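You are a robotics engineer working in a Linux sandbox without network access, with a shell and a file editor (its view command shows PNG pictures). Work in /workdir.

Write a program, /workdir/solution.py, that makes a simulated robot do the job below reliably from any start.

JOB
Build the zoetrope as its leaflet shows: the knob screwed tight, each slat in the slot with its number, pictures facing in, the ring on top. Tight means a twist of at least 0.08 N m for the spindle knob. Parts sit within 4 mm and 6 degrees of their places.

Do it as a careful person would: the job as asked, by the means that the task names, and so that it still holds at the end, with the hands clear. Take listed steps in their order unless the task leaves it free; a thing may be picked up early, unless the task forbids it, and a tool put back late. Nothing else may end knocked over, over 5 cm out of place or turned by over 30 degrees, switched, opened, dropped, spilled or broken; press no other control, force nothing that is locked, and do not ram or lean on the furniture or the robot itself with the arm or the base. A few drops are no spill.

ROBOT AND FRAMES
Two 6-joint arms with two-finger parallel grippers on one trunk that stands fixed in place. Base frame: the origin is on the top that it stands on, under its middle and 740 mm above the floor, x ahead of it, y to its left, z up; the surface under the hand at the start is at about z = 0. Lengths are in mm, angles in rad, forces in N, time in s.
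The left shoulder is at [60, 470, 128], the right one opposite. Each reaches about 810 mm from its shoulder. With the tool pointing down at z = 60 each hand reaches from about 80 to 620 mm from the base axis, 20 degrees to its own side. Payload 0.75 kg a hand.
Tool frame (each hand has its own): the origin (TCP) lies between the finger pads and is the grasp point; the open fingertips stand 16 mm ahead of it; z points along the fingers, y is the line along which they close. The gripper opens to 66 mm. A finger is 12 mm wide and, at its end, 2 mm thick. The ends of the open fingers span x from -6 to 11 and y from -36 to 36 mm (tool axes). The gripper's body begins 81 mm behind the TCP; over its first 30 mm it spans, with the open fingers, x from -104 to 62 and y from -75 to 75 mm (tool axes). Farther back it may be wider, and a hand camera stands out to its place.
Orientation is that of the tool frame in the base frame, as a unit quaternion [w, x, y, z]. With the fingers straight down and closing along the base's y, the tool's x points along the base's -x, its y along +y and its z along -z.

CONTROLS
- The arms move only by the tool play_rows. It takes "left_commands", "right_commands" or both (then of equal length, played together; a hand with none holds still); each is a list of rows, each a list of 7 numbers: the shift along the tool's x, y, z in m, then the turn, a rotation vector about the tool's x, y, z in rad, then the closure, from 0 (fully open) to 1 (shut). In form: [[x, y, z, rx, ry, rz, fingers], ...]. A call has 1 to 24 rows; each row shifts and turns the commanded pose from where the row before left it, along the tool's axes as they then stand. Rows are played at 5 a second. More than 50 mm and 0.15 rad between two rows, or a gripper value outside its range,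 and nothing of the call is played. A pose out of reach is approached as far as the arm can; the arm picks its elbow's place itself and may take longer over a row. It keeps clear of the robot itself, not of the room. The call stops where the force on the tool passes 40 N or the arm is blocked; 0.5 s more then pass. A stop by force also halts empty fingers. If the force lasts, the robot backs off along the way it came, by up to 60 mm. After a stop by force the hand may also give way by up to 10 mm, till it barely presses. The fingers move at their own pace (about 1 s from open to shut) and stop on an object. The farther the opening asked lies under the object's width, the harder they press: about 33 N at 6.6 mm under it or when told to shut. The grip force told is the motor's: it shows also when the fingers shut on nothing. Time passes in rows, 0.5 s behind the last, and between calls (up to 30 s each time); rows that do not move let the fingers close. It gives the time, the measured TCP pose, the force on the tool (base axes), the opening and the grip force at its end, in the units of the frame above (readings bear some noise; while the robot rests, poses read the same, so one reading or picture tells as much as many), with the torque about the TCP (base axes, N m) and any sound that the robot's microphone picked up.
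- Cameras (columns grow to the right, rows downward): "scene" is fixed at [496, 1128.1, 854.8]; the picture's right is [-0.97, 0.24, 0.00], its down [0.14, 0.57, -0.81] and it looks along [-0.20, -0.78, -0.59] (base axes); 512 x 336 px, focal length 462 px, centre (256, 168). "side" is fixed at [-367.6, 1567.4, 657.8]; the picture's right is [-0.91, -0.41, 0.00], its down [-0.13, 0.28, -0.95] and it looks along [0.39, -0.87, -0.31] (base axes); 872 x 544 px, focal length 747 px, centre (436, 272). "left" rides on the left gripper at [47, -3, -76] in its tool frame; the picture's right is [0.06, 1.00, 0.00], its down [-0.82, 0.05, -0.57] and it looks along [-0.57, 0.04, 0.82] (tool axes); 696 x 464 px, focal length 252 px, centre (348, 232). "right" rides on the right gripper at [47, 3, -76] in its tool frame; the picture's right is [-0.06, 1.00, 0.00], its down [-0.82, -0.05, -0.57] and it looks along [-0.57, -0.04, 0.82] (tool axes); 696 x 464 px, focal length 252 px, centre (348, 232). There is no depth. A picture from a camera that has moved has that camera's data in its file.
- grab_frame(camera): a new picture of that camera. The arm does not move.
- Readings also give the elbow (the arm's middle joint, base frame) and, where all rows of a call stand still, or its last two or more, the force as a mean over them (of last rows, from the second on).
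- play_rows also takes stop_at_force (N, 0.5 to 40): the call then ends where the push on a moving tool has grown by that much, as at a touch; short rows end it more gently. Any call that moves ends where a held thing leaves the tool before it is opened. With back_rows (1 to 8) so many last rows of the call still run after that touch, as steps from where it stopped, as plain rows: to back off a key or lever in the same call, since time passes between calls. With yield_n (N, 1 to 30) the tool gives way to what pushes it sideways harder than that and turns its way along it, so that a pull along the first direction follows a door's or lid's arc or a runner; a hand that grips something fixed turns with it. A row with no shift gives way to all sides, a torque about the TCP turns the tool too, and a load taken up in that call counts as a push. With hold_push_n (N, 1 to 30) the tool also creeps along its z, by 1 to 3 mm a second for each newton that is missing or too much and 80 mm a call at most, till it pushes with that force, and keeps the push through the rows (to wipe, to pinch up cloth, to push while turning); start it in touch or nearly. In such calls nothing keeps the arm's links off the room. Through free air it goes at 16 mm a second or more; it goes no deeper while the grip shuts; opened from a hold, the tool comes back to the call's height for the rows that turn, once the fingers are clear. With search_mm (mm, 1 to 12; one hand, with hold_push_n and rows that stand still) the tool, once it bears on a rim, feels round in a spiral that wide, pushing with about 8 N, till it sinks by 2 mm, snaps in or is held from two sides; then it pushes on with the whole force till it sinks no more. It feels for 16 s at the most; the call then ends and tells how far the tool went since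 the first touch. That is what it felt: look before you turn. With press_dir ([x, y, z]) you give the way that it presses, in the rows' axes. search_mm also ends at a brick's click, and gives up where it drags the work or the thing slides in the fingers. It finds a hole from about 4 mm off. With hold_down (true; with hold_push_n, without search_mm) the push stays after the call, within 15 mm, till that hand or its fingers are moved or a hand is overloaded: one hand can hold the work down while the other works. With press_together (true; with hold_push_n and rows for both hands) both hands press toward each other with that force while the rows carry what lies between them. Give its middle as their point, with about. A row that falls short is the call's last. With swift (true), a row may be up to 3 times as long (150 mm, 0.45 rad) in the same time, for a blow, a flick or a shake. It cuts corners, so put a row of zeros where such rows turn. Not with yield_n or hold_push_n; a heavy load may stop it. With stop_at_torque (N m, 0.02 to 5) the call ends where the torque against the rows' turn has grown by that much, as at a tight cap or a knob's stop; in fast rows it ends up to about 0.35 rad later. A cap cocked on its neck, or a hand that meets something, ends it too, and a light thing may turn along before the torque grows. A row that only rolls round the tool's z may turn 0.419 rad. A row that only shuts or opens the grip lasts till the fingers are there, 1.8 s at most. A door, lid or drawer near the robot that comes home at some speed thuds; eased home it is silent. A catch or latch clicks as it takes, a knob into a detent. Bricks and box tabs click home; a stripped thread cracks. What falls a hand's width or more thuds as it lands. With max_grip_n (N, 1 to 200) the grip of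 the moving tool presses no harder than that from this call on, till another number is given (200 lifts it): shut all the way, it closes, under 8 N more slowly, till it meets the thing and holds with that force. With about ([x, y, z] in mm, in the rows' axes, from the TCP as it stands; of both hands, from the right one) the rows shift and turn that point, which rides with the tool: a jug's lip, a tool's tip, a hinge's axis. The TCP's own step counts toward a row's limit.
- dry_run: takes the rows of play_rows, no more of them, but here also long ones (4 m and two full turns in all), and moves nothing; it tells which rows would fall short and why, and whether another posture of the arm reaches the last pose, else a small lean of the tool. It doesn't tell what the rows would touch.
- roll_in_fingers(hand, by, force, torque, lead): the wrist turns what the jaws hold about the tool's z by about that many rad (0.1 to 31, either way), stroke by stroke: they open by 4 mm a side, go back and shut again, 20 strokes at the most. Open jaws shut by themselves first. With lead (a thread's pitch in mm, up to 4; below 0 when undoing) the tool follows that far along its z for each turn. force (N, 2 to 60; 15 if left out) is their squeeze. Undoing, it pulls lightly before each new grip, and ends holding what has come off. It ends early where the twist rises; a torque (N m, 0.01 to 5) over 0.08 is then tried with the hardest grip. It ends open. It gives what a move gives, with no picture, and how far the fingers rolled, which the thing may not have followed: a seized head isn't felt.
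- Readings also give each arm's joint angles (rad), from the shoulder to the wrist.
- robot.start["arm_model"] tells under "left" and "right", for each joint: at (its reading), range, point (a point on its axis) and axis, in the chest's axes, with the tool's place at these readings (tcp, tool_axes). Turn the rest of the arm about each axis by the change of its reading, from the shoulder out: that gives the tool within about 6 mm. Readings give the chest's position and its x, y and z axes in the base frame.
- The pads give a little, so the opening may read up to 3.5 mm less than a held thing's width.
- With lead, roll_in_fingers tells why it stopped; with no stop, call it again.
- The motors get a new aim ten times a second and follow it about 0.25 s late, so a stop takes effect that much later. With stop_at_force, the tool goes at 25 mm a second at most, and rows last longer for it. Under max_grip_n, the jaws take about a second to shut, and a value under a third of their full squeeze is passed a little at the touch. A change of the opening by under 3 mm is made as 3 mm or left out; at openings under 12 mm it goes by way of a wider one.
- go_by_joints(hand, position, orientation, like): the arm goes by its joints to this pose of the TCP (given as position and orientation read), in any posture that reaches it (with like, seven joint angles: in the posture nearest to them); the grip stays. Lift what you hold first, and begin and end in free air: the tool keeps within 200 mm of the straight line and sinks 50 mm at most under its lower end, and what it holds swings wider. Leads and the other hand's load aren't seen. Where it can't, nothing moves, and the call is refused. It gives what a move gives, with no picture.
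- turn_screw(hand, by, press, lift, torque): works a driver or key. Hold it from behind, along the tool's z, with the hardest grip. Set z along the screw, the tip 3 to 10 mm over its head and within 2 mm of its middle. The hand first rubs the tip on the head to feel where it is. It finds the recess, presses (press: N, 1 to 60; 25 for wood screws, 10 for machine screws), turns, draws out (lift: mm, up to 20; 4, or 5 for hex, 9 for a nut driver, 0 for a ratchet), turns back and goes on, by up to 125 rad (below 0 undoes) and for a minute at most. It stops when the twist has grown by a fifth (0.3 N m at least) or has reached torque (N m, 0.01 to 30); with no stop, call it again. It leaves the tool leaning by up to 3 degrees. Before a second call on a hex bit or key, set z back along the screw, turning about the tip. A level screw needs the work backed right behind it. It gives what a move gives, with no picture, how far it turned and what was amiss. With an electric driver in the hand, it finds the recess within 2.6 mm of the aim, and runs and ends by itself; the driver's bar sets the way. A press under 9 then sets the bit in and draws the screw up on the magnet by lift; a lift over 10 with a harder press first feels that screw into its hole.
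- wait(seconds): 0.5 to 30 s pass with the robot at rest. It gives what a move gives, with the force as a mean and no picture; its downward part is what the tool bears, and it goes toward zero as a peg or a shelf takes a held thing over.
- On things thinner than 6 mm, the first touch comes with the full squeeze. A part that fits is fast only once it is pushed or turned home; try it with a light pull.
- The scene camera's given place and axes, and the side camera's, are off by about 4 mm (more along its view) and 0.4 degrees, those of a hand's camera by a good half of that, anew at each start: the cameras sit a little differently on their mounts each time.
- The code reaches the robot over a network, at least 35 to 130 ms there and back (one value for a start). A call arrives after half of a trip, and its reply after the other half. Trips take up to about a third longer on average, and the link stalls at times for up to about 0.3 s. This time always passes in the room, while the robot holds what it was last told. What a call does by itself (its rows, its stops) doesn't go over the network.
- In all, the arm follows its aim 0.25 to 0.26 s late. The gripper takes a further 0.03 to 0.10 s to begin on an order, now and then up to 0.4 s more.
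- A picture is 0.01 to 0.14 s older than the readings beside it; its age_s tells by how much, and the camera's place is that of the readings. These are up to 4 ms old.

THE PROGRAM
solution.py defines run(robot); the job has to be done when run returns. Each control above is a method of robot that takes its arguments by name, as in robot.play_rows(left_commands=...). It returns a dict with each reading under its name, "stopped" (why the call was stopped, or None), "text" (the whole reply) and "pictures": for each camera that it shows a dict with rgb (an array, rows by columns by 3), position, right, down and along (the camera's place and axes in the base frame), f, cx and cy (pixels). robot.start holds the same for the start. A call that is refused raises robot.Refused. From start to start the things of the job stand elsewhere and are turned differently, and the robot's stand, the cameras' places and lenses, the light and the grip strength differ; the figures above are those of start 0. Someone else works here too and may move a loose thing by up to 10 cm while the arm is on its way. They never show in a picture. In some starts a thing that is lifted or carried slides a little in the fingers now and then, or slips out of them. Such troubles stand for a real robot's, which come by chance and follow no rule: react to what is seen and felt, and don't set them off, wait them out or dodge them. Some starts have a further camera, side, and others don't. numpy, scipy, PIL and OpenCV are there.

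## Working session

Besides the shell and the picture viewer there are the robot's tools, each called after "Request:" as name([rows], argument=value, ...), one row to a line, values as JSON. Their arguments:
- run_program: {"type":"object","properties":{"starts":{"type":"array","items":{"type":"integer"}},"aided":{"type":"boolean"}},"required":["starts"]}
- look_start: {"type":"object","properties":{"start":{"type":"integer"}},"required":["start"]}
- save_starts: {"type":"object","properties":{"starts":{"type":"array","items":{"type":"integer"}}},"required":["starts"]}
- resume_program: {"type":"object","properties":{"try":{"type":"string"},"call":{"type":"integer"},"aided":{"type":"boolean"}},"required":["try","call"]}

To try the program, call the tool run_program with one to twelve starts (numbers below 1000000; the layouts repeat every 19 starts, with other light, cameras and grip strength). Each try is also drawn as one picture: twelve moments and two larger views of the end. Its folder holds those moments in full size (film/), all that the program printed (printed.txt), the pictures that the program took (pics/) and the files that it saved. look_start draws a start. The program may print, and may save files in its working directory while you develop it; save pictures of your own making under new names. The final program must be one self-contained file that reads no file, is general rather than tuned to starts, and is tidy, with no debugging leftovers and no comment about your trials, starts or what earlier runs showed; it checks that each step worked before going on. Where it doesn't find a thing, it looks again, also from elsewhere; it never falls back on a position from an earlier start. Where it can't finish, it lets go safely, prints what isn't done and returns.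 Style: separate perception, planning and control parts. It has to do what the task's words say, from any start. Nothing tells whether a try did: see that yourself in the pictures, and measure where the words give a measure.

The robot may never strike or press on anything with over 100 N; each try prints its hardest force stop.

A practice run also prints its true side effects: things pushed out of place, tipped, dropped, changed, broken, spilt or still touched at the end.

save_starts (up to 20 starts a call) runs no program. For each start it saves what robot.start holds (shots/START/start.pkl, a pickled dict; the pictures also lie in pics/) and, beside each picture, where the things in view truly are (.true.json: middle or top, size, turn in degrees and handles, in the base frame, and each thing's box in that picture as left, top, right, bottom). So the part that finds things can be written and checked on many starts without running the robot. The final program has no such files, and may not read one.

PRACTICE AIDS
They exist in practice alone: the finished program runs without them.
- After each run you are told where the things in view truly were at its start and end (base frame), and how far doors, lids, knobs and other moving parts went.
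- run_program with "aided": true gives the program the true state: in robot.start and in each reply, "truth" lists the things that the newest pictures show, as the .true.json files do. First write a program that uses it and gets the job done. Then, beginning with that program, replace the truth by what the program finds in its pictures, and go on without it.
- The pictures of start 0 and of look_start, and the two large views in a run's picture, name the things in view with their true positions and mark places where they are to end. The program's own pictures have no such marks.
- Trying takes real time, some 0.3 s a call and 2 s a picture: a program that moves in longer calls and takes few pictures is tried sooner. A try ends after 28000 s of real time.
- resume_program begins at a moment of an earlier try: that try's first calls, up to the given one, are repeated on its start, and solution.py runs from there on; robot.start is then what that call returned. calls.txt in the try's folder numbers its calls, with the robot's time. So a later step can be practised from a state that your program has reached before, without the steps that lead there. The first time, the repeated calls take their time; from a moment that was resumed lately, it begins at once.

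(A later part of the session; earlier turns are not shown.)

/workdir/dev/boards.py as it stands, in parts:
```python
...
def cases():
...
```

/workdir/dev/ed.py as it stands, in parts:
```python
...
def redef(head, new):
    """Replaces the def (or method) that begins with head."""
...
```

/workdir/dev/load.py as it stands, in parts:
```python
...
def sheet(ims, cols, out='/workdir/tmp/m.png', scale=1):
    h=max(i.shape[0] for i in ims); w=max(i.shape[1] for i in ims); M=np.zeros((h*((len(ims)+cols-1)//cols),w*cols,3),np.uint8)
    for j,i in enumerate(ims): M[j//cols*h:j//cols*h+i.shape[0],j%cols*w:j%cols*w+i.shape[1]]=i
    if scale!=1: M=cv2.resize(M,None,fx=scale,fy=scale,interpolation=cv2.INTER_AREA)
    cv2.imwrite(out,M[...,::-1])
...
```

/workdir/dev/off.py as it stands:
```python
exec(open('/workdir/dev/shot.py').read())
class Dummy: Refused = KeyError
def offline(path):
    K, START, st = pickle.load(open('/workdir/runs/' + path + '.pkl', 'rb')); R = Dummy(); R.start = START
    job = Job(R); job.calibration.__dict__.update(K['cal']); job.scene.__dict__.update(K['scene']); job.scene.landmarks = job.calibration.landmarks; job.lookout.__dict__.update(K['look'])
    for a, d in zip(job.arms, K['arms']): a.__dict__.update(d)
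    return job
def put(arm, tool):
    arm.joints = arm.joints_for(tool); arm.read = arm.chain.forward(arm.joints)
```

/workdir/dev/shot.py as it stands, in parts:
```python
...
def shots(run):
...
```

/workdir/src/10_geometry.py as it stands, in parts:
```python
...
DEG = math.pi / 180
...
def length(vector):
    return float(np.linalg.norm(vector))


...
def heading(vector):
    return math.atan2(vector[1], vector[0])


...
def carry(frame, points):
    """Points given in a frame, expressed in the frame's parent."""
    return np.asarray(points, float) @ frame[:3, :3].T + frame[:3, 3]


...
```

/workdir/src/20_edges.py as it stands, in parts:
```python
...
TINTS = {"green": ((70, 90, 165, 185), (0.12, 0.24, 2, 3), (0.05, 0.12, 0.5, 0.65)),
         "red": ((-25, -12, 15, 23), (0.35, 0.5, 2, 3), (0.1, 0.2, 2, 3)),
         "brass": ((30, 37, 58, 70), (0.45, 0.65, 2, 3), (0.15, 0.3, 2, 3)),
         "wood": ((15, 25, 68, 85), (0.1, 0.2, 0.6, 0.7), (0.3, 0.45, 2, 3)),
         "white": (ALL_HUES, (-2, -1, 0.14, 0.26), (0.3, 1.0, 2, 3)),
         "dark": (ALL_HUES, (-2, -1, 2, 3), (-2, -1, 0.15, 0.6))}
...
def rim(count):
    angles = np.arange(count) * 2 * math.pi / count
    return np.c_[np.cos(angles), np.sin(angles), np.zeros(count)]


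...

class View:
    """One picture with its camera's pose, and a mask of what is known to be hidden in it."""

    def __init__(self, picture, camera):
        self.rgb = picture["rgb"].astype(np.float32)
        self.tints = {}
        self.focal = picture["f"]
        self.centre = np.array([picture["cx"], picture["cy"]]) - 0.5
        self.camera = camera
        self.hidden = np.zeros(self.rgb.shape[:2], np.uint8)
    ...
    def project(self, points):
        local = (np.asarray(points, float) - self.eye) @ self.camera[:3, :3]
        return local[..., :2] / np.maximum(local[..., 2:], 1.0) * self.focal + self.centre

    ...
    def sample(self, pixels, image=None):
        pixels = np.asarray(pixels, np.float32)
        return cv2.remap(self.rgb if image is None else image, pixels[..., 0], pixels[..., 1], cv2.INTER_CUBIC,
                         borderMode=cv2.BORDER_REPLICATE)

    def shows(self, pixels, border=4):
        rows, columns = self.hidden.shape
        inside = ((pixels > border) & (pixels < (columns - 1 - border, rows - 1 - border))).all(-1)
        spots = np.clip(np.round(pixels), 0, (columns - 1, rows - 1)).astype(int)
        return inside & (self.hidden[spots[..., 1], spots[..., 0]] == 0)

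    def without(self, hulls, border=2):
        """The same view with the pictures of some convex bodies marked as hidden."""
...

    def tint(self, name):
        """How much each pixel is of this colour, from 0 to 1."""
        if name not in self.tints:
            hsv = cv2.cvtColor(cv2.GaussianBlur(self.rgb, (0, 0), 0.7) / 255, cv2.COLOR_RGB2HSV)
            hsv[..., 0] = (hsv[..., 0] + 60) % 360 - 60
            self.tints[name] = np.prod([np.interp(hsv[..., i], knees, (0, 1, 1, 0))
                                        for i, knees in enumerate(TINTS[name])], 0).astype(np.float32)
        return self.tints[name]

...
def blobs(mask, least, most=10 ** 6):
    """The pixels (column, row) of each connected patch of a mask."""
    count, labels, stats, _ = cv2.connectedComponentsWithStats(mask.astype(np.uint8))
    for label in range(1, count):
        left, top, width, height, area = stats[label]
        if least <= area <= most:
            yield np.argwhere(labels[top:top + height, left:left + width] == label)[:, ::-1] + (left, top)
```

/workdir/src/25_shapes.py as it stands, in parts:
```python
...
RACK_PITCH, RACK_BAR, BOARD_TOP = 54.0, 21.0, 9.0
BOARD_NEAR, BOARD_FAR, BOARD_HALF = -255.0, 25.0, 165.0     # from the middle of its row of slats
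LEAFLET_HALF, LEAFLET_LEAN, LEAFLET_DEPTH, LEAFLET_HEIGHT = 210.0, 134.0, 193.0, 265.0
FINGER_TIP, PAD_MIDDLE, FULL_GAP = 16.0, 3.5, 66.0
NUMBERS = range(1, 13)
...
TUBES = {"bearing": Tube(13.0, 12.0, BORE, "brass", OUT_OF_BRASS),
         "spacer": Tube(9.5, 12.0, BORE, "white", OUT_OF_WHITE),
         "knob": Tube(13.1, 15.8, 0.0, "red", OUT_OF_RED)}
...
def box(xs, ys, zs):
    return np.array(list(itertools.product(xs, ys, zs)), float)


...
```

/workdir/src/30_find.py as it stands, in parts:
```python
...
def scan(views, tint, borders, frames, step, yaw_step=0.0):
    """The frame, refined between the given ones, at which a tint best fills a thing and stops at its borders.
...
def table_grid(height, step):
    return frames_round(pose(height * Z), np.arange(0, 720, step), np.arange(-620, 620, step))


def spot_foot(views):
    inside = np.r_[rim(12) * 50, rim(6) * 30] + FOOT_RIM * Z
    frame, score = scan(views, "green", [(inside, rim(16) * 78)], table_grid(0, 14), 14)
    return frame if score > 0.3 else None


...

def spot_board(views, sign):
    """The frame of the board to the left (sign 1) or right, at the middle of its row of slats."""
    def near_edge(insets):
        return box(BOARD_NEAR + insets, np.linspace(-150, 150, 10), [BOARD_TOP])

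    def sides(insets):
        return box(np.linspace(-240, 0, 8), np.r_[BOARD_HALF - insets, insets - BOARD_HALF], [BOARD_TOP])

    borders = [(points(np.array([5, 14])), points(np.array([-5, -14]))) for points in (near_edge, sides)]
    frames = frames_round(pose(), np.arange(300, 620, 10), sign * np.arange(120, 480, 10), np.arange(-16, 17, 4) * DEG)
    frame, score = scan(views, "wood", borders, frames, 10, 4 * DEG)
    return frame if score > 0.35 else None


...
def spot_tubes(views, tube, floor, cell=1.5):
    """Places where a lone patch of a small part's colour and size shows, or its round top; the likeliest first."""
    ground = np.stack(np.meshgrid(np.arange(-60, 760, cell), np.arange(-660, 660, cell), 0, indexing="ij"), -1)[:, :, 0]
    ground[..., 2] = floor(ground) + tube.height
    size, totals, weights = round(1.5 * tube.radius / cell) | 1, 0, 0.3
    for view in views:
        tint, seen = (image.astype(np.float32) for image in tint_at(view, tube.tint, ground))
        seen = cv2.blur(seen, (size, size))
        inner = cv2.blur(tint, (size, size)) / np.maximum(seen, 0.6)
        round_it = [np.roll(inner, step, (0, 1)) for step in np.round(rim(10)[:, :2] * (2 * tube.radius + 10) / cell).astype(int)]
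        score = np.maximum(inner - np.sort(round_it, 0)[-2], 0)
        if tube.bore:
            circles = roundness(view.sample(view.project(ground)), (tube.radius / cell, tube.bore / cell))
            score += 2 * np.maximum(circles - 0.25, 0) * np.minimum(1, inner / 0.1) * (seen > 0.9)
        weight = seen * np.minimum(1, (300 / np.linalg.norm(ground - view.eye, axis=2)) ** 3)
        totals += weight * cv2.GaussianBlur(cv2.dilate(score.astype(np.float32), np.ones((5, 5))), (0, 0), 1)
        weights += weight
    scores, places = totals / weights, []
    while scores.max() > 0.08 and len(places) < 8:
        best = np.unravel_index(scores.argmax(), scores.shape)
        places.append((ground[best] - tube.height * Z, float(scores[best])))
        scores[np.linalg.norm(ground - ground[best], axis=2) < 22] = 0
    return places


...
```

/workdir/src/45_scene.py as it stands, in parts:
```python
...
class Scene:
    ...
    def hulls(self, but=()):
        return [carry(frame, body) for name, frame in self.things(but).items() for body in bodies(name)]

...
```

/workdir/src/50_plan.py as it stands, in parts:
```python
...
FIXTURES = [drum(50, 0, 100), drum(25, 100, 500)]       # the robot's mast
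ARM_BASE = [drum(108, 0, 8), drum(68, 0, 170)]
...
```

View /workdir/tmp/m.png

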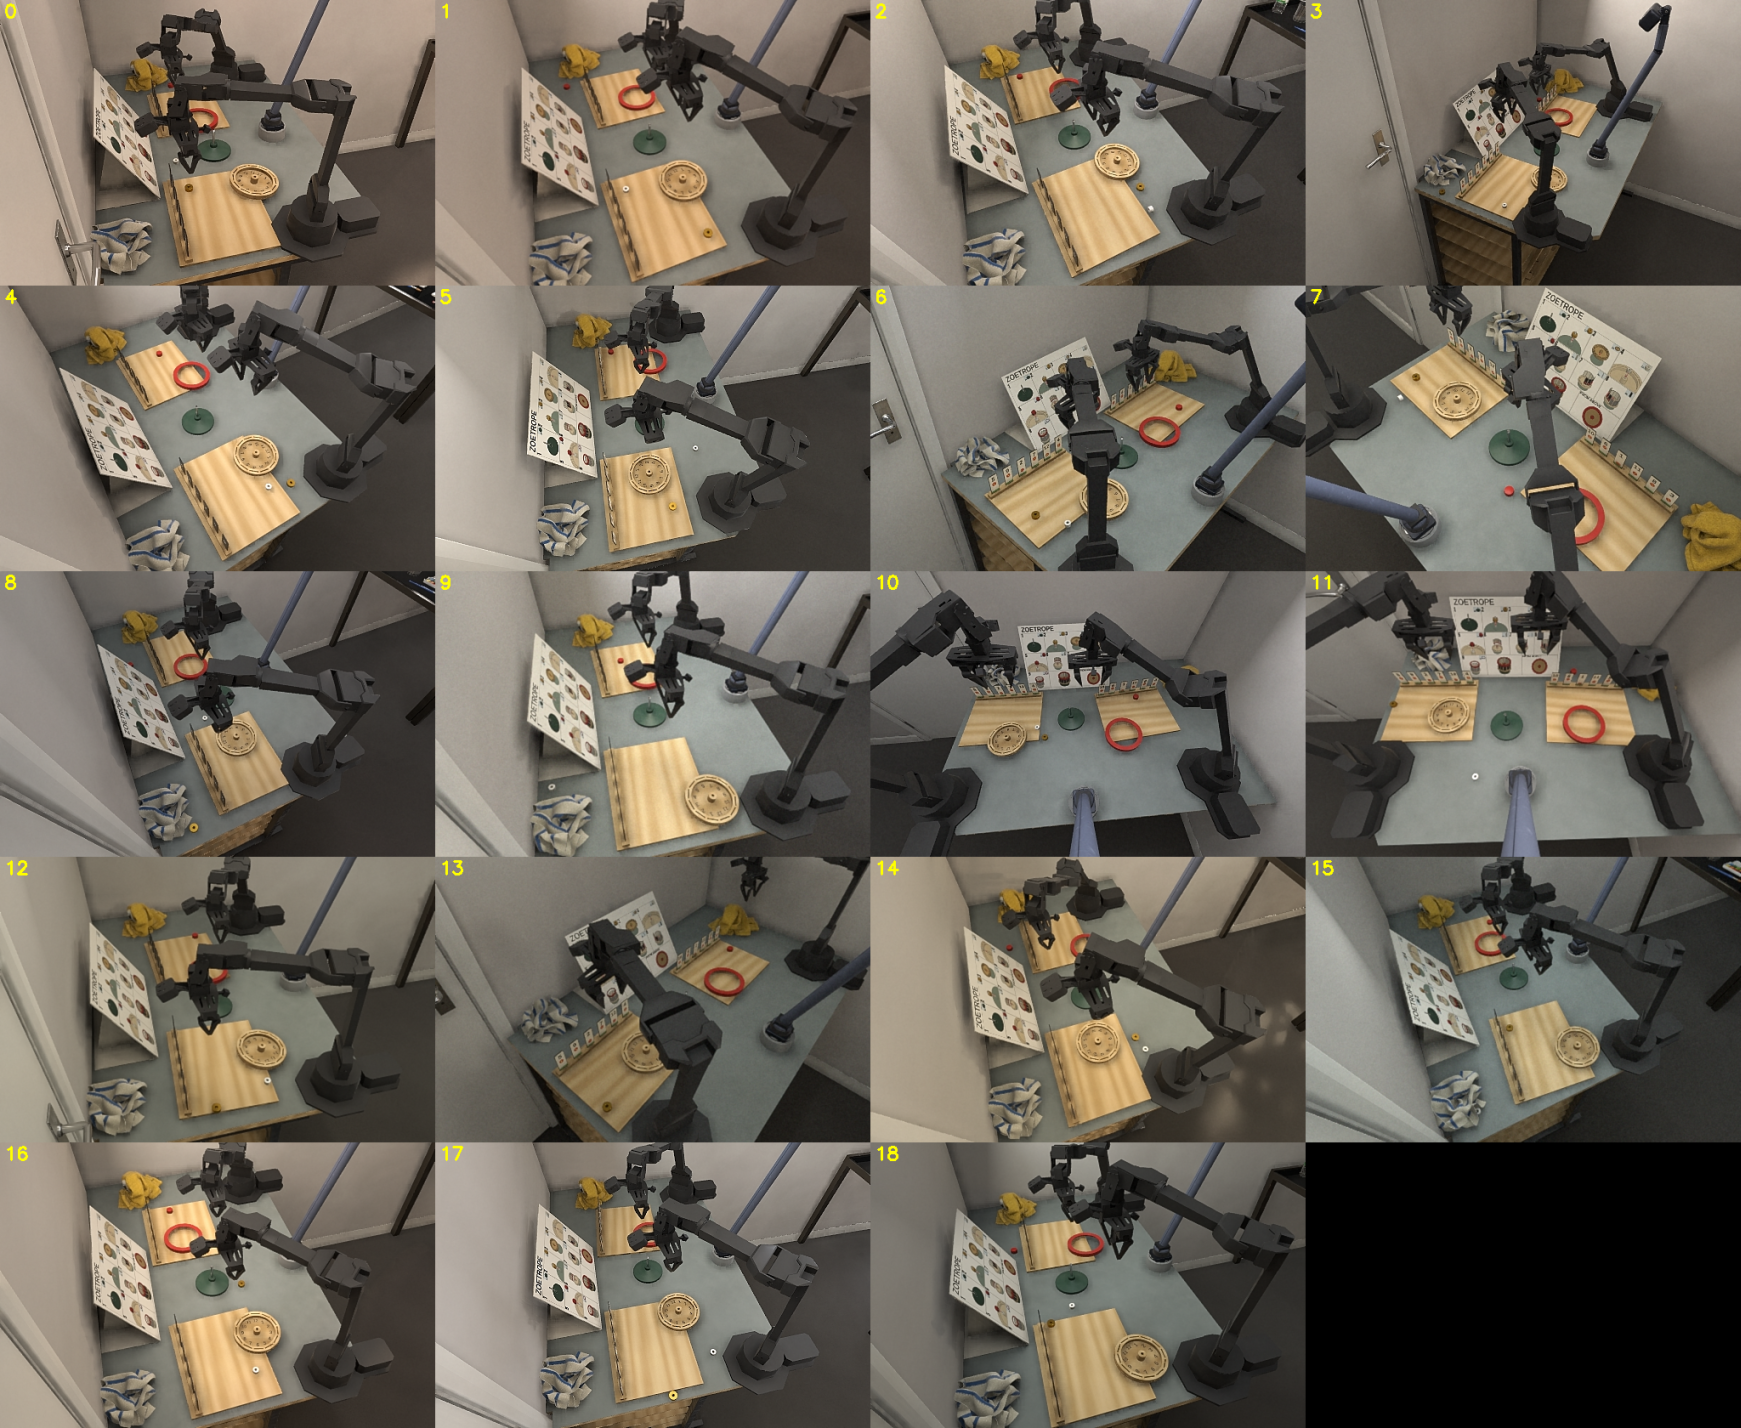

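```bash
cd /workdir; ls runs/030_start9 runs/024_start72 runs/029_start9 | grep -v "^k_"; ls runs/*.* 2>/dev/null | tail; cat runs/030_start9/moves.txt | cut -c1-200; python dev/shot.py 029_start9 1 2 3 4 5 6 025_start89 4 5 6
```

```text
runs/024_start72:
calls.txt
film
film.png
moves.txt
out.txt
pics
printed.txt
shots.pkl
solution.py
v

runs/029_start9:
calls.txt
film
film.png
moves.txt
out.txt
pics
printed.txt
shots.pkl
solution.py
v

runs/030_start9:
calls.txt
film
film.png
moves.txt
out.txt
pics
printed.txt
shots.pkl
solution.py
1 l 7 [396.9 389.6 261.4] F [ 7.4 -3.   3.6] M [-0.05, 0.18, 0.04] gap 66.0 sum [-61.6 146.2 -12.9] [  0.8 -26.5   0.3] j [0.305, -0.316, 0.0, 1.852, -0.133, 1.182, 0.33] 
2 l 9 [621.5 431.8 167.6] F [-10.2  -0.3  -2.5] M [0.1, 0.19, 0.02] gap 66.0 sum [-164.7   42.   182.1] [-0.2  0.7  0.1] j [0.079, 0.438, 0.0, 1.215, -0.031, 1.063, 0.089] 
3 l 18 [655.  432.1  24.7] F [-3.3  0.1  9. ] M [-0.28, 0.24, -0.06] gap 66.0 sum [ 39.7   1.5 153.7] [-0.5 -0.1  0.1] j [0.075, 0.674, 0.0, 1.314, -0.056, 0.696, 0.113] 
4 l 2 [655.4 432.   22.2] F [ 0.  -0.4  7.1] M [0.1, 0.17, -0.05] gap 6.2 sum [0. 0. 0.] [ 0. -0.  0.] j [0.075, 0.681, 0.0, 1.311, -0.049, 0.696, 0.105] 
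5 l 23 [620.  431.1 216.9] F [ 1.4  0.3 -4.8] M [0.06, -0.16, -0.01] gap 3.5 sum [ -66.5   -5.1 -213.2] [ 0.6 -0.   0.5] j [0.08, 0.456, 0.0, 1.018, -0.031, 1.271, 0.075] 
8 l 24 [468.4 598.1 257.2] F [9.8 3.3 2.7] M [0.13, -0.09, -0.01] gap 3.5 sum [127.7 167.3 -88.8] [-0.5 -0.7 -0.5] j [-0.377, -0.035, 0.0, 1.578, 0.169, 1.197, -0.405] 
9 l 4 [448.5 619.2 261.2] F [9.2 2.9 3. ] M [0.19, -0.11, 0.02] gap 3.5 sum [ 16.1  21.9 -13. ] [-0.  -0.2 -0. ] j [-0.461, -0.068, 0.0, 1.604, 0.211, 1.216, -0.494] 
12 r 14 [ 397.  -477.3  261. ] F [5.6 0.5 4.7] M [-0.08, 0.21, 0.0] gap 66.0 sum [ -57.4 -381.4  -54.4] [ -1.  -26.4  -1.6] j [-0.042, -0.353, 0.0, 1.885, 0.037, 1.171, -0.047] 
13 r 6 [ 489.1 -527.4  166. ] F [-7.4  1.5 -2.5] M [0.1, 0.22, 0.03] gap 66.0 sum [-48.3 -54.9 125. ] [ 0.8  0.5 -0.3] j [-0.169, 0.009, 0.0, 1.831, 0.099, 0.883, -0.216] 
14 r 17 [ 523.4 -531.5   31.4] F [-2.   0.2  9.8] M [-0.03, 0.21, -0.05] gap 66.0 sum [ 36.8   0.4 144.4] [ 0.1  0.4 -0.3] j [-0.161, 0.302, 0.0, 1.936, 0.154, 0.466, -0.286] 
15 r 2 [ 524.3 -529.5   29.5] F [0.1 0.2 6.9] M [-0.03, -0.24, 0.02] gap 14.1 sum [0. 0. 0.] [-0.  0.  0.] j [-0.157, 0.307, 0.0, 1.936, 0.155, 0.459, -0.284] 
16 r 23 [ 488.3 -531.1  222.8] F [ 1.3  0.3 -6.9] M [0.06, -0.23, -0.01] gap 13.9 sum [ -66.3   -3.4 -205.1] [ 0.5 -1.   0.3] j [-0.176, -0.023, 0.0, 1.676, 0.082, 1.073, -0.195] 
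19 r 24 [ 331.9 -403.4  329.4] F [ 1.2 -0.7 -5.3] M [0.13, -0.16, 0.05] gap 13.9 sum [ 100.1  129.2 -159.1] [-0.7 -0.6 -0.2] j [0.346, -0.492, 0.0, 1.761, -0.15, 1.45, 0.332] 
20 r 1 [ 329.1 -401.   331.3] F [ 0.6 -1.1 -6.4] M [0.16, -0.15, 0.04] gap 13.9 sum [ 1.7  2.1 -2.8] [-0. -0.  0.] j [0.363, -0.496, 0.0, 1.758, -0.155, 1.461, 0.346] 
```

View /workdir/tmp/m.png

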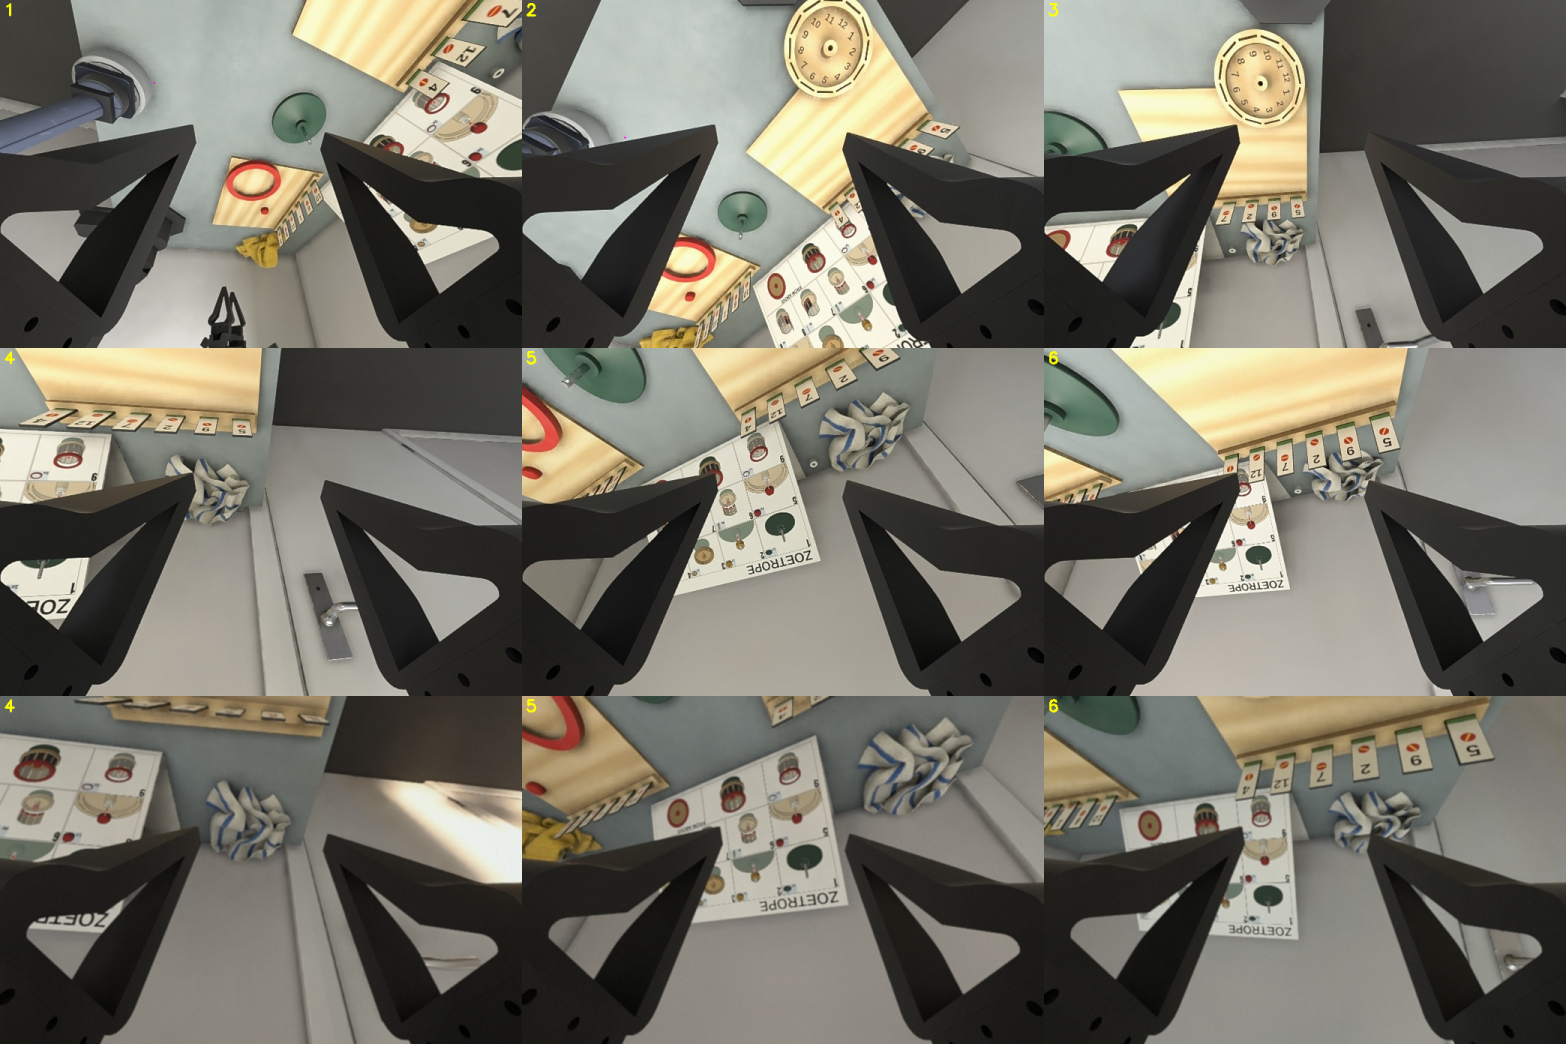

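```bash
cd /workdir; cat > dev/heap.py <<'E'
exec(open('/workdir/dev/boards.py').read().split("if __name__=='__main__':\n  for run")[0])
def folds(view):
    light = np.log(cv2.GaussianBlur(np.maximum(view.rgb, 0), (0, 0), 1.2) + 20)
    slope = np.hypot(cv2.Sobel(light, -1, 1, 0), cv2.Sobel(light, -1, 0, 1)).max(2) / 8
    busy = np.interp(slope, (0.012, 0.03), (0, 1)).astype(np.float32)
    el = lambda n: cv2.getStructuringElement(cv2.MORPH_ELLIPSE, (n, n))
    return cv2.morphologyEx(cv2.morphologyEx(busy, cv2.MORPH_CLOSE, el(11)), cv2.MORPH_OPEN, el(25))
if __name__=='__main__':
    ims=[]
    for run,ids in (('029_start9',(3,5,6)),('025_start89',(4,5)),('025_start78',(5,)),('025_start89',(13,14,15))):
        g=shots(run)
        for i in ids:
            v=g(i); f=folds(v)*(v.hidden==0)
            im=np.clip(v.rgb,0,255).astype(np.uint8).copy(); im[...,1]=np.clip(im[...,1]*(1-0.6*f),0,255); im[...,0]=np.clip(im[...,0]+100*f,0,255)
            ims.append(im)
    sheet(ims,3,scale=0.75)
E
python dev/heap.py
```

```text
(no output)
```

View /workdir/tmp/m.png

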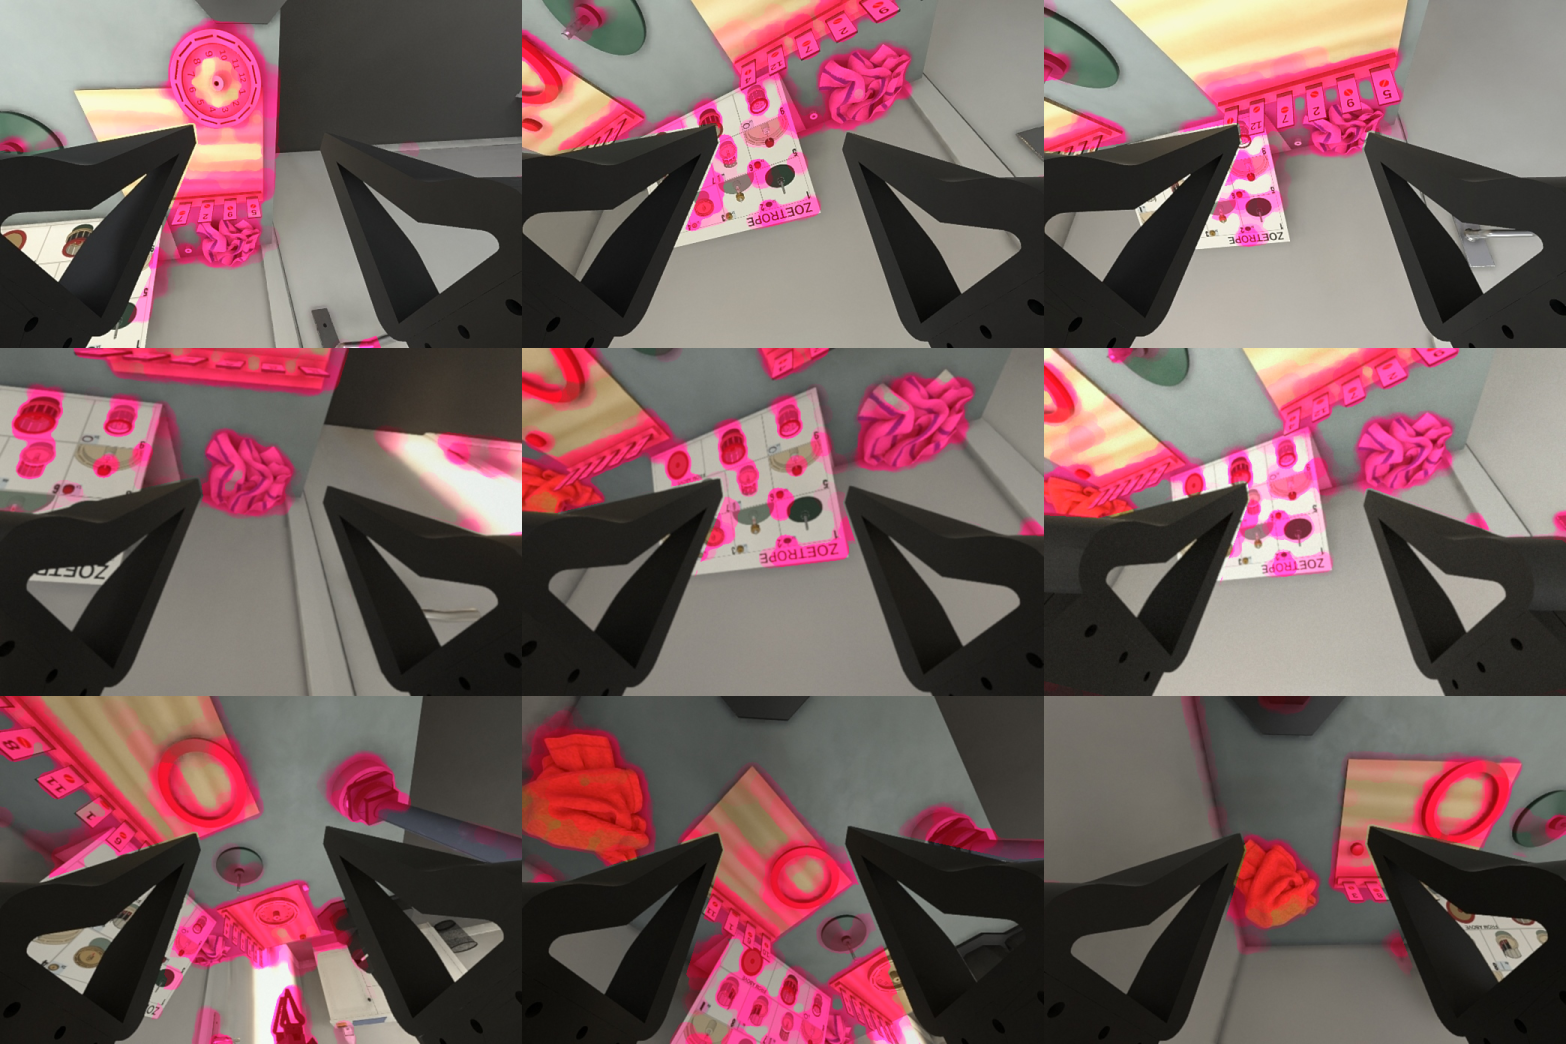

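```bash
cd /workdir; cp -r src /workdir/dev/src_before_cloth; python - <<'E'
import sys; sys.path.insert(0,'dev'); from ed import *
redef("    def tint(self, name):", '''
    def tint(self, name):
        """How much each pixel is of this colour, or lies among "folds", from 0 to 1."""
        if name not in self.tints:
            self.tints[name] = (folds(self.rgb) if name == "folds" else coloured(self.rgb, name)).astype(np.float32)
        return self.tints[name]
''')
sub('''class View:
    """One picture''', '''def coloured(rgb, name):
    hsv = cv2.cvtColor(cv2.GaussianBlur(rgb, (0, 0), 0.7) / 255, cv2.COLOR_RGB2HSV)
    hsv[..., 0] = (hsv[..., 0] + 60) % 360 - 60
    return np.prod([np.interp(hsv[..., i], knees, (0, 1, 1, 0)) for i, knees in enumerate(TINTS[name])], 0)


def folds(rgb):
    """Broad patches in which edges lie close together, as in a crumpled cloth."""
    light = np.log(cv2.GaussianBlur(rgb, (0, 0), 1.2) + 20)
    busy = np.interp(np.hypot(cv2.Sobel(light, -1, 1, 0), cv2.Sobel(light, -1, 0, 1)).max(2), (0.1, 0.24), (0, 1))
    for operation, size in ((cv2.MORPH_CLOSE, 11), (cv2.MORPH_OPEN, 25)):
        busy = cv2.morphologyEx(busy, operation, cv2.getStructuringElement(cv2.MORPH_ELLIPSE, (size, size)))
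    return busy


class View:
    """One picture''')
sub('''def spot_board(views, sign):''', '''def spot_cloths(views, frames):
    """The middles of crumpled cloths among some frames, in views in which all that is known is hidden."""
    def spot():
        borders = [(rim(16) * (CLOTH_RADIUS - inset) + CLOTH_HEIGHT / 2 * Z, rim(16) * (CLOTH_RADIUS + inset))
                   for inset in (15, 35, 55)]
        return scan(views, "folds", borders, frames, 15)

    places = []
    while len(frames):
        frame, score = spot()
        places.append((frame[:3, 3], score))
        if score < 0.3:
            break
        frames = frames[np.linalg.norm(frames[:, :3, 3] - frame[:3, 3], axis=1) > 2 * CLOTH_RADIUS]
    return places


def spot_board(views, sign):''')
sub('''FINGER_TIP, PAD_MIDDLE, FULL_GAP =''', '''CLOTH_RADIUS, CLOTH_HEIGHT, CLOTH_HANG = 85.0, 55.0, 170.0      # crumpled; and how far it hangs from a pinch
FINGER_TIP, PAD_MIDDLE, FULL_GAP =''')
E
cat > dev/heap.py <<'E'
exec(open('/workdir/dev/boards.py').read().split("if __name__=='__main__':\n  for run")[0])
import time
BOARD = box((BOARD_NEAR, BOARD_FAR), (-BOARD_HALF, BOARD_HALF), (0, RACK_BAR))
for run,job,V,P in cases():
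    s=job.scene; t=time.time()
    H=s.hulls(but=list(TUBES))+[carry(b,BOARD) for b in s.boards.values()]+FIXTURES+[h+a.chain.shoulder*(1,1,0) for a in job.arms for h in ARM_BASE]
    ids=[v.id for v in V]
    W=[v.without(H,4) for v in V if v.id<=18]
    C=spot_cloths(W,table_grid(0,15))
    st=int(run.split('start')[1])
    print(run,st%19,[(p[:2].round().tolist(),round(sc,2)) for p,sc in C],{n:round(min(length((s.places[n][:3,3]-p)[:2]) for p,sc in C[:-1])) for n in TUBES if n in s.places and len(C)>1},'leaf',None if 'leaflet' not in s.places else (s.places['leaflet'][:2,3].round(), round(heading(s.places['leaflet'][:3,0])/DEG)),round(time.time()-t,1),flush=True)
E
python dev/heap.py
```

```text
022_start0 0 [([583.0, 413.0], 0.5), ([360.0, -539.0], 0.41), ([112.0, -559.0], 0.28)] {'bearing': 283, 'spacer': 388, 'knob': 76} leaf (array([458.,  40.]), 1) 3.0
022_start1 1 [([656.0, 410.0], 0.45), ([466.0, -583.0], 0.35), ([514.0, 203.0], 0.29)] {'bearing': 392, 'spacer': 279, 'knob': 216} leaf (array([556.,  34.]), 0) 3.0
022_start10 10 [([544.0, -522.0], 0.42), ([692.0, 432.0], 0.38), ([568.0, 85.0], 0.38), ([240.0, -152.0], 0.37), ([568.0, -96.0], 0.33), ([272.0, 222.0], 0.23)] {'bearing': 306, 'spacer': 272, 'knob': 220} leaf (array([564.,  44.]), 1) 3.8
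022_start16 16 [([652.0, 380.0], 0.43), ([444.0, -602.0], 0.4), ([704.0, -196.0], 0.3), ([559.0, 180.0], 0.29)] {'bearing': 538, 'spacer': 371, 'knob': 208} leaf (array([546.,  14.]), -2) 3.3
022_start4 4 [([531.0, -524.0], 0.43), ([699.0, 432.0], 0.41), ([242.0, -163.0], 0.4), ([688.0, -170.0], 0.36), ([567.0, 193.0], 0.34), ([250.0, 363.0], 0.25)] {'bearing': 423, 'spacer': 346, 'knob': 226} leaf (array([559.,  30.]), -1) 3.8
023_start40 2 [([656.0, 402.0], 0.5), ([707.0, -204.0], 0.37), ([249.0, -200.0], 0.36), ([469.0, -593.0], 0.35), ([561.0, 179.0], 0.43), ([555.0, -110.0], 0.3), ([231.0, 280.0], 0.29)] {'bearing': 392, 'spacer': 429, 'knob': 180} leaf (array([552.,  10.]), -1) 4.0
023_start41 3 [([576.0, 417.0], 0.44), ([445.0, -509.0], 0.43), ([457.0, -127.0], 0.23)] {'bearing': 121, 'spacer': 351, 'knob': 162} leaf (array([462.,  38.]), 1) 2.8
023_start43 5 [([631.0, 461.0], 0.43), ([489.0, -464.0], 0.39), ([643.0, -123.0], 0.38), ([473.0, 284.0], 0.24)] {'bearing': 376, 'spacer': 559, 'knob': 157} leaf (array([510.,  86.]), 1) 3.2
023_start45 7 [([653.0, 398.0], 0.52), ([471.0, -580.0], 0.34), ([692.0, -176.0], 0.32), ([516.0, -167.0], 0.38), ([568.0, 74.0], 0.23)] {'bearing': 368, 'spacer': 459, 'knob': 293} leaf (array([558.,  40.]), 1) 3.9
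023_start46 8 [([446.0, -517.0], 0.49), ([589.0, 413.0], 0.43), ([611.0, -155.0], 0.24)] {'bearing': 101, 'spacer': 400, 'knob': 221} leaf (array([462.,  36.]), 1) 3.0
023_start49 11 [([571.0, 408.0], 0.49), ([441.0, -534.0], 0.48), ([471.0, 185.0], 0.3)] {'bearing': 272, 'spacer': 602, 'knob': 284} leaf (array([456.,  30.]), -1) 3.1
023_start50 12 [([674.0, 417.0], 0.46), ([469.0, -577.0], 0.4), ([516.0, -125.0], 0.39), ([559.0, 185.0], 0.26)] {'bearing': 269, 'spacer': 426, 'knob': 246} leaf (array([558.,  44.]), 1) 3.5
023_start51 13 [([627.0, 457.0], 0.49), ([484.0, -478.0], 0.39), ([508.0, -76.0], 0.37), ([120.0, -590.0], 0.32), ([669.0, -123.0], 0.32), ([520.0, 135.0], 0.28)] {'bearing': 392, 'spacer': 475, 'knob': 193} leaf (array([506.,  86.]), 0) 4.2
023_start52 14 [([576.0, 415.0], 0.53), ([444.0, -534.0], 0.45), ([469.0, 204.0], 0.33), ([165.0, 305.0], 0.28)] {'bearing': 361, 'spacer': 392, 'knob': 242} leaf (array([454.,  36.]), 0) 3.5
023_start53 15 [([664.0, 400.0], 0.45), ([472.0, -588.0], 0.39), ([725.0, -174.0], 0.34), ([527.0, -169.0], 0.34), ([270.0, -234.0], 0.21)] {'bearing': 282, 'spacer': 202, 'knob': 281} leaf (array([570.,  38.]), 0) 4.0
023_start55 17 [([701.0, 438.0], 0.38), ([459.0, -594.0], 0.34), ([269.0, -183.0], 0.34), ([540.0, -125.0], 0.29)] {'bearing': 353, 'spacer': 513, 'knob': 369} leaf (array([560.,  38.]), 0) 3.6
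023_start56 18 [([463.0, -576.0], 0.39), ([696.0, 440.0], 0.36), ([707.0, -174.0], 0.37), ([572.0, 213.0], 0.41), ([246.0, -206.0], 0.31), ([544.0, -120.0], 0.28)] {'bearing': 96, 'spacer': 194, 'knob': 166} leaf (array([566.,  40.]), 1) 4.0
024_start59 2 [([658.0, 396.0], 0.51), ([259.0, -202.0], 0.38), ([461.0, -603.0], 0.34), ([561.0, 177.0], 0.4), ([555.0, -93.0], 0.32), ([697.0, -202.0], 0.32), ([232.0, 283.0], 0.3)] {'bearing': 393, 'spacer': 430, 'knob': 190} leaf (array([552.,  12.]), -1) 4.1
024_start60 3 [([452.0, -516.0], 0.44), ([578.0, 415.0], 0.45), ([460.0, -126.0], 0.29)] {'bearing': 123, 'spacer': 354, 'knob': 169} leaf (array([462.,  40.]), 1) 2.9
024_start64 7 [([668.0, 420.0], 0.53), ([686.0, -158.0], 0.37), ([542.0, -534.0], 0.31), ([518.0, -160.0], 0.33), ([566.0, 82.0], 0.26)] {'bearing': 381, 'spacer': 474, 'knob': 293} leaf (array([558.,  38.]), 0) 3.6
024_start70 13 [([615.0, 445.0], 0.54), ([478.0, -477.0], 0.43), ([646.0, -129.0], 0.42), ([471.0, -59.0], 0.35), ([520.0, 134.0], 0.26)] {'bearing': 382, 'spacer': 435, 'knob': 190} leaf (array([506.,  85.]), 0) 3.5
024_start72 15 [([674.0, 413.0], 0.4), ([471.0, -588.0], 0.37), ([525.0, -170.0], 0.28)] {'bearing': 302, 'spacer': 60, 'knob': 284} leaf (array([566.,  35.]), 0) 2.9
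024_start74 17 [([699.0, 422.0], 0.41), ([457.0, -594.0], 0.35), ([652.0, -178.0], 0.36), ([260.0, -172.0], 0.33), ([356.0, 6.0], 0.29)] {'bearing': 355, 'spacer': 510, 'knob': 46} leaf (array([558.,  39.]), 0) 3.5
025_start78 2 [([677.0, 413.0], 0.43), ([251.0, -250.0], 0.42), ([710.0, -204.0], 0.39), ([458.0, -608.0], 0.32), ([506.0, -183.0], 0.32), ([261.0, 325.0], 0.29)] {'bearing': 485, 'spacer': 474, 'knob': 192} leaf (array([554.,  10.]), -1) 3.7
025_start81 5 [([640.0, 454.0], 0.46), ([487.0, -462.0], 0.41), ([640.0, -120.0], 0.41), ([525.0, 122.0], 0.27)] {'bearing': 385, 'spacer': 565, 'knob': 154} leaf (array([512.,  89.]), 1) 3.1
025_start83 7 [([652.0, 410.0], 0.51), ([467.0, -587.0], 0.36), ([564.0, -134.0], 0.37), ([562.0, 86.0], 0.26)] {'bearing': 366, 'spacer': 458, 'knob': 332} leaf (array([558.,  40.]), 0) 3.2
025_start84 8 [([587.0, 415.0], 0.49), ([371.0, -599.0], 0.39), ([486.0, -115.0], 0.29)] {'bearing': 101, 'spacer': 396, 'knob': 326} leaf (array([468.,  38.]), 1) 3.0
025_start87 11 [([437.0, -528.0], 0.49), ([573.0, 409.0], 0.47), ([420.0, 220.0], 0.24)] {'bearing': 273, 'spacer': 605, 'knob': 279} leaf (array([456.,  30.]), -1) 3.0
025_start88 12 [([660.0, 409.0], 0.45), ([473.0, -575.0], 0.4), ([528.0, -112.0], 0.42), ([514.0, 217.0], 0.25)] {'bearing': 259, 'spacer': 414, 'knob': 246} leaf (array([558.,  42.]), 1) 3.6
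025_start89 13 [([617.0, 450.0], 0.54), ([480.0, -476.0], 0.42), ([516.0, -60.0], 0.38), ([114.0, -563.0], 0.31), ([657.0, -119.0], 0.36), ([520.0, 247.0], 0.25)] {'bearing': 384, 'spacer': 469, 'knob': 189} leaf (array([508.,  86.]), 0) 4.2
025_start90 14 [([581.0, 410.0], 0.53), ([446.0, -529.0], 0.49), ([612.0, -170.0], 0.39), ([165.0, 303.0], 0.28)] {'bearing': 478, 'spacer': 483, 'knob': 176} leaf (array([454.,  34.]), 1) 3.5
025_start94 18 [([461.0, -563.0], 0.39), ([694.0, 431.0], 0.38), ([566.0, 182.0], 0.38), ([703.0, -157.0], 0.32), ([242.0, -200.0], 0.31), ([525.0, -172.0], 0.27)] {'bearing': 93, 'spacer': 181, 'knob': 170} leaf (array([564.,  44.]), 0) 4.2
```

```bash
cd /workdir; cp dev/src_before_cloth/20_edges.py dev/src_before_cloth/30_find.py src/; python - <<'E'
import sys; sys.path.insert(0,'dev'); from ed import *
sub('''def spot_board(views, sign):''', '''def spot_cloths(view, cell=4.0):
    """The middles and radii of round patches full of folds, in a view in which all known things are hidden."""
    light = np.log(cv2.GaussianBlur(view.rgb, (0, 0), 1.2) + 20)
    edges = (np.hypot(cv2.Sobel(light, -1, 1, 0), cv2.Sobel(light, -1, 0, 1)).max(2) > 0.17) & (view.hidden == 0)
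    ground = level_grid(cell) + CLOTH_HEIGHT / 2 * Z
    pixels = view.project(ground)
    folds = view.sample(pixels, edges.astype(np.float32)) > 0.5
    folds = (folds & view.shows(pixels) & (np.linalg.norm(ground - view.eye, axis=2) < 550)).astype(np.uint8)
    for operation, size in ((cv2.MORPH_CLOSE, 5), (cv2.MORPH_OPEN, 15)):
        folds = cv2.morphologyEx(folds, operation, cv2.getStructuringElement(cv2.MORPH_ELLIPSE, (size, size)))
    for cells in blobs(folds, 100):
        narrow, wide = 2 * cell * np.sqrt(np.linalg.eigvalsh(np.cov(cells.T)))
        if narrow > 0.6 * CLOTH_RADIUS and wide < 1.7 * CLOTH_RADIUS:
            yield ground[cells[:, 1], cells[:, 0]].mean(0) * (1, 1, 0), math.sqrt(narrow * wide)


def spot_board(views, sign):''')
sub('''    ground = np.stack(np.meshgrid(np.arange(-60, 760, cell), np.arange(-660, 660, cell), 0, indexing="ij"), -1)[:, :, 0]
''','''    ground = level_grid(cell)
''')
sub('''def spot_foot(views):''','''def level_grid(cell):
    """Points all over the table, as an image."""
    return np.stack(np.meshgrid(np.arange(-60, 820, cell), np.arange(-660, 660, cell), 0, indexing="ij"), -1)[:, :, 0]


def spot_foot(views):''')
E
cat > dev/heap.py <<'E'
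exec(open('/workdir/dev/boards.py').read().split("if __name__=='__main__':\n  for run")[0])
import time
BOARD = box((BOARD_NEAR, BOARD_FAR), (-BOARD_HALF, BOARD_HALF), (0, RACK_BAR))
for run,job,V,P in cases():
    s=job.scene; t=time.time()
    H=s.hulls(but=list(TUBES))+[carry(b,BOARD) for b in s.boards.values()]+FIXTURES+[h+a.chain.shoulder*(1,1,0) for a in job.arms for h in ARM_BASE]
    W=[v.without(H,4) for v in V if v.id<=18]
    C=[(v.id,*p[:2].round().astype(int).tolist(),round(r)) for v in W for p,r in spot_cloths(v)]
    st=int(run.split('start')[1])
    print(run[4:],st%19,str(C).replace(' ',''),round(time.time()-t,1),flush=True)
E
python dev/heap.py
```

```text
start0 0 [(3,543,414,84),(4,577,423,92),(5,593,399,93),(6,586,407,107),(14,426,-503,71),(15,423,-511,74)] 0.6
start1 1 [(4,681,404,106),(5,661,392,93),(6,667,370,77),(15,492,-555,97),(16,510,-575,108)] 0.6
start10 10 [(4,689,440,101),(5,668,396,101),(6,682,381,81),(15,508,-534,94),(16,528,-566,110),(18,529,-550,97)] 0.5
start16 16 [(4,685,395,110),(5,665,386,98),(6,667,348,85),(15,475,-562,97),(16,495,-569,109)] 0.6
start4 4 [(4,686,414,105),(5,670,384,101),(6,671,378,88),(15,500,-519,81),(16,508,-568,111),(18,527,-562,113)] 0.5
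start40 2 [(4,684,419,102),(5,667,391,98),(6,664,376,94),(14,454,-534,75),(15,487,-553,91),(16,508,-567,110),(18,497,-565,97)] 0.6
start41 3 [(3,541,416,85),(4,586,429,97),(5,591,403,100),(6,590,406,109),(14,414,-528,89),(15,391,-540,96)] 0.5
start43 5 [(4,637,455,106),(5,637,444,102),(6,618,432,94),(8,652,444,107),(14,448,-498,100),(15,458,-516,112),(16,501,-517,93)] 0.5
start45 7 [(4,685,422,102),(5,661,394,94),(6,656,378,92),(8,677,368,81),(15,502,-543,98),(16,520,-566,112),(18,531,-560,110)] 0.5
start46 8 [(3,540,411,84),(4,586,420,99),(5,593,391,102),(6,591,397,114),(7,555,398,69),(14,415,-527,86),(15,401,-542,99)] 0.5
start49 11 [(3,542,408,84),(4,582,414,98),(5,591,394,104),(6,589,393,113),(8,611,351,84),(14,396,-532,86)] 0.5
start50 12 [(4,683,416,98),(5,672,393,99),(6,658,392,91),(8,671,384,76),(15,502,-549,101),(16,516,-577,109)] 0.5
start51 13 [(3,567,449,72),(4,636,448,108),(5,633,441,105),(6,618,433,112),(8,633,438,108),(14,423,-517,96),(15,441,-512,95),(16,485,-536,100),(18,476,-514,99)] 0.5
start52 14 [(3,540,412,87),(4,579,422,99),(5,579,396,100),(6,578,392,105),(8,607,360,82),(14,405,-534,92),(15,409,-529,90),(16,457,-558,78)] 0.5
start53 15 [(4,696,422,109),(5,672,397,98),(6,663,390,94),(7,657,407,69),(15,497,-552,93),(16,520,-579,105),(18,524,-571,105)] 0.5
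start55 17 [(4,684,418,105),(5,662,393,94),(6,682,370,78),(15,492,-547,96),(16,512,-567,111),(18,520,-563,108)] 0.5
start56 18 [(4,688,427,104),(5,667,401,97),(6,681,376,80),(15,512,-526,90),(16,512,-567,112),(18,521,-562,111)] 0.5
start59 2 [(4,679,412,98),(5,665,391,95),(6,658,383,89),(14,456,-537,75),(15,496,-547,97),(16,508,-566,113)] 0.5
start60 3 [(3,540,413,85),(4,585,422,101),(5,587,393,100),(6,584,400,110),(14,415,-529,90),(15,398,-541,104)] 0.5
start64 7 [(4,677,415,97),(5,665,392,97),(6,656,382,94),(8,678,364,77),(14,463,-530,76),(15,509,-535,96),(16,523,-567,114)] 0.5
start70 13 [(3,566,447,71),(4,633,454,103),(5,636,443,101),(6,615,432,105),(8,631,439,108),(14,437,-506,105),(15,467,-515,114),(16,478,-526,102)] 0.5
start72 15 [(4,691,422,112),(5,667,391,98),(6,656,385,93),(7,650,401,70),(15,497,-552,97),(16,489,-587,94),(18,522,-568,114)] 0.5
start74 17 [(4,683,412,104),(5,660,394,93),(6,680,366,75),(15,490,-543,92),(16,497,-590,100),(18,510,-553,99)] 0.5
start78 2 [(4,685,421,101),(5,666,389,96),(6,647,388,95),(15,489,-556,100),(16,505,-574,107),(18,520,-571,108)] 0.5
start81 5 [(4,637,456,104),(5,638,445,100),(6,624,437,97),(8,653,447,107),(14,447,-496,99),(15,456,-517,111),(16,500,-519,92)] 0.5
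start83 7 [(4,682,415,98),(5,660,399,94),(6,657,377,93),(8,676,373,80),(15,498,-535,91),(16,515,-568,112)] 0.5
start84 8 [(3,543,416,86),(4,584,427,95),(5,593,399,98),(6,590,401,111),(7,544,411,65),(14,413,-529,85),(15,377,-553,86)] 0.5
start87 11 [(3,541,406,86),(4,580,415,96),(5,591,390,97),(6,587,388,112),(8,609,354,90),(14,402,-520,80),(15,420,-510,70)] 0.5
start88 12 [(4,686,415,100),(5,669,396,98),(6,658,390,94),(8,668,391,78),(15,495,-550,93),(16,514,-575,111),(18,529,-565,110)] 0.5
start89 13 [(3,563,447,69),(4,630,452,100),(5,633,439,103),(6,621,434,109),(8,631,438,108),(14,433,-511,101),(15,441,-517,97),(18,469,-528,94)] 0.5
start90 14 [(3,533,411,81),(4,570,424,91),(5,579,396,101),(6,580,397,108),(8,604,348,73),(14,400,-531,89),(15,389,-540,100),(16,457,-559,81)] 0.5
start94 18 [(4,683,421,101),(5,670,399,99),(6,671,386,83),(15,501,-543,96),(16,511,-562,110),(18,528,-559,112)] 0.5
```

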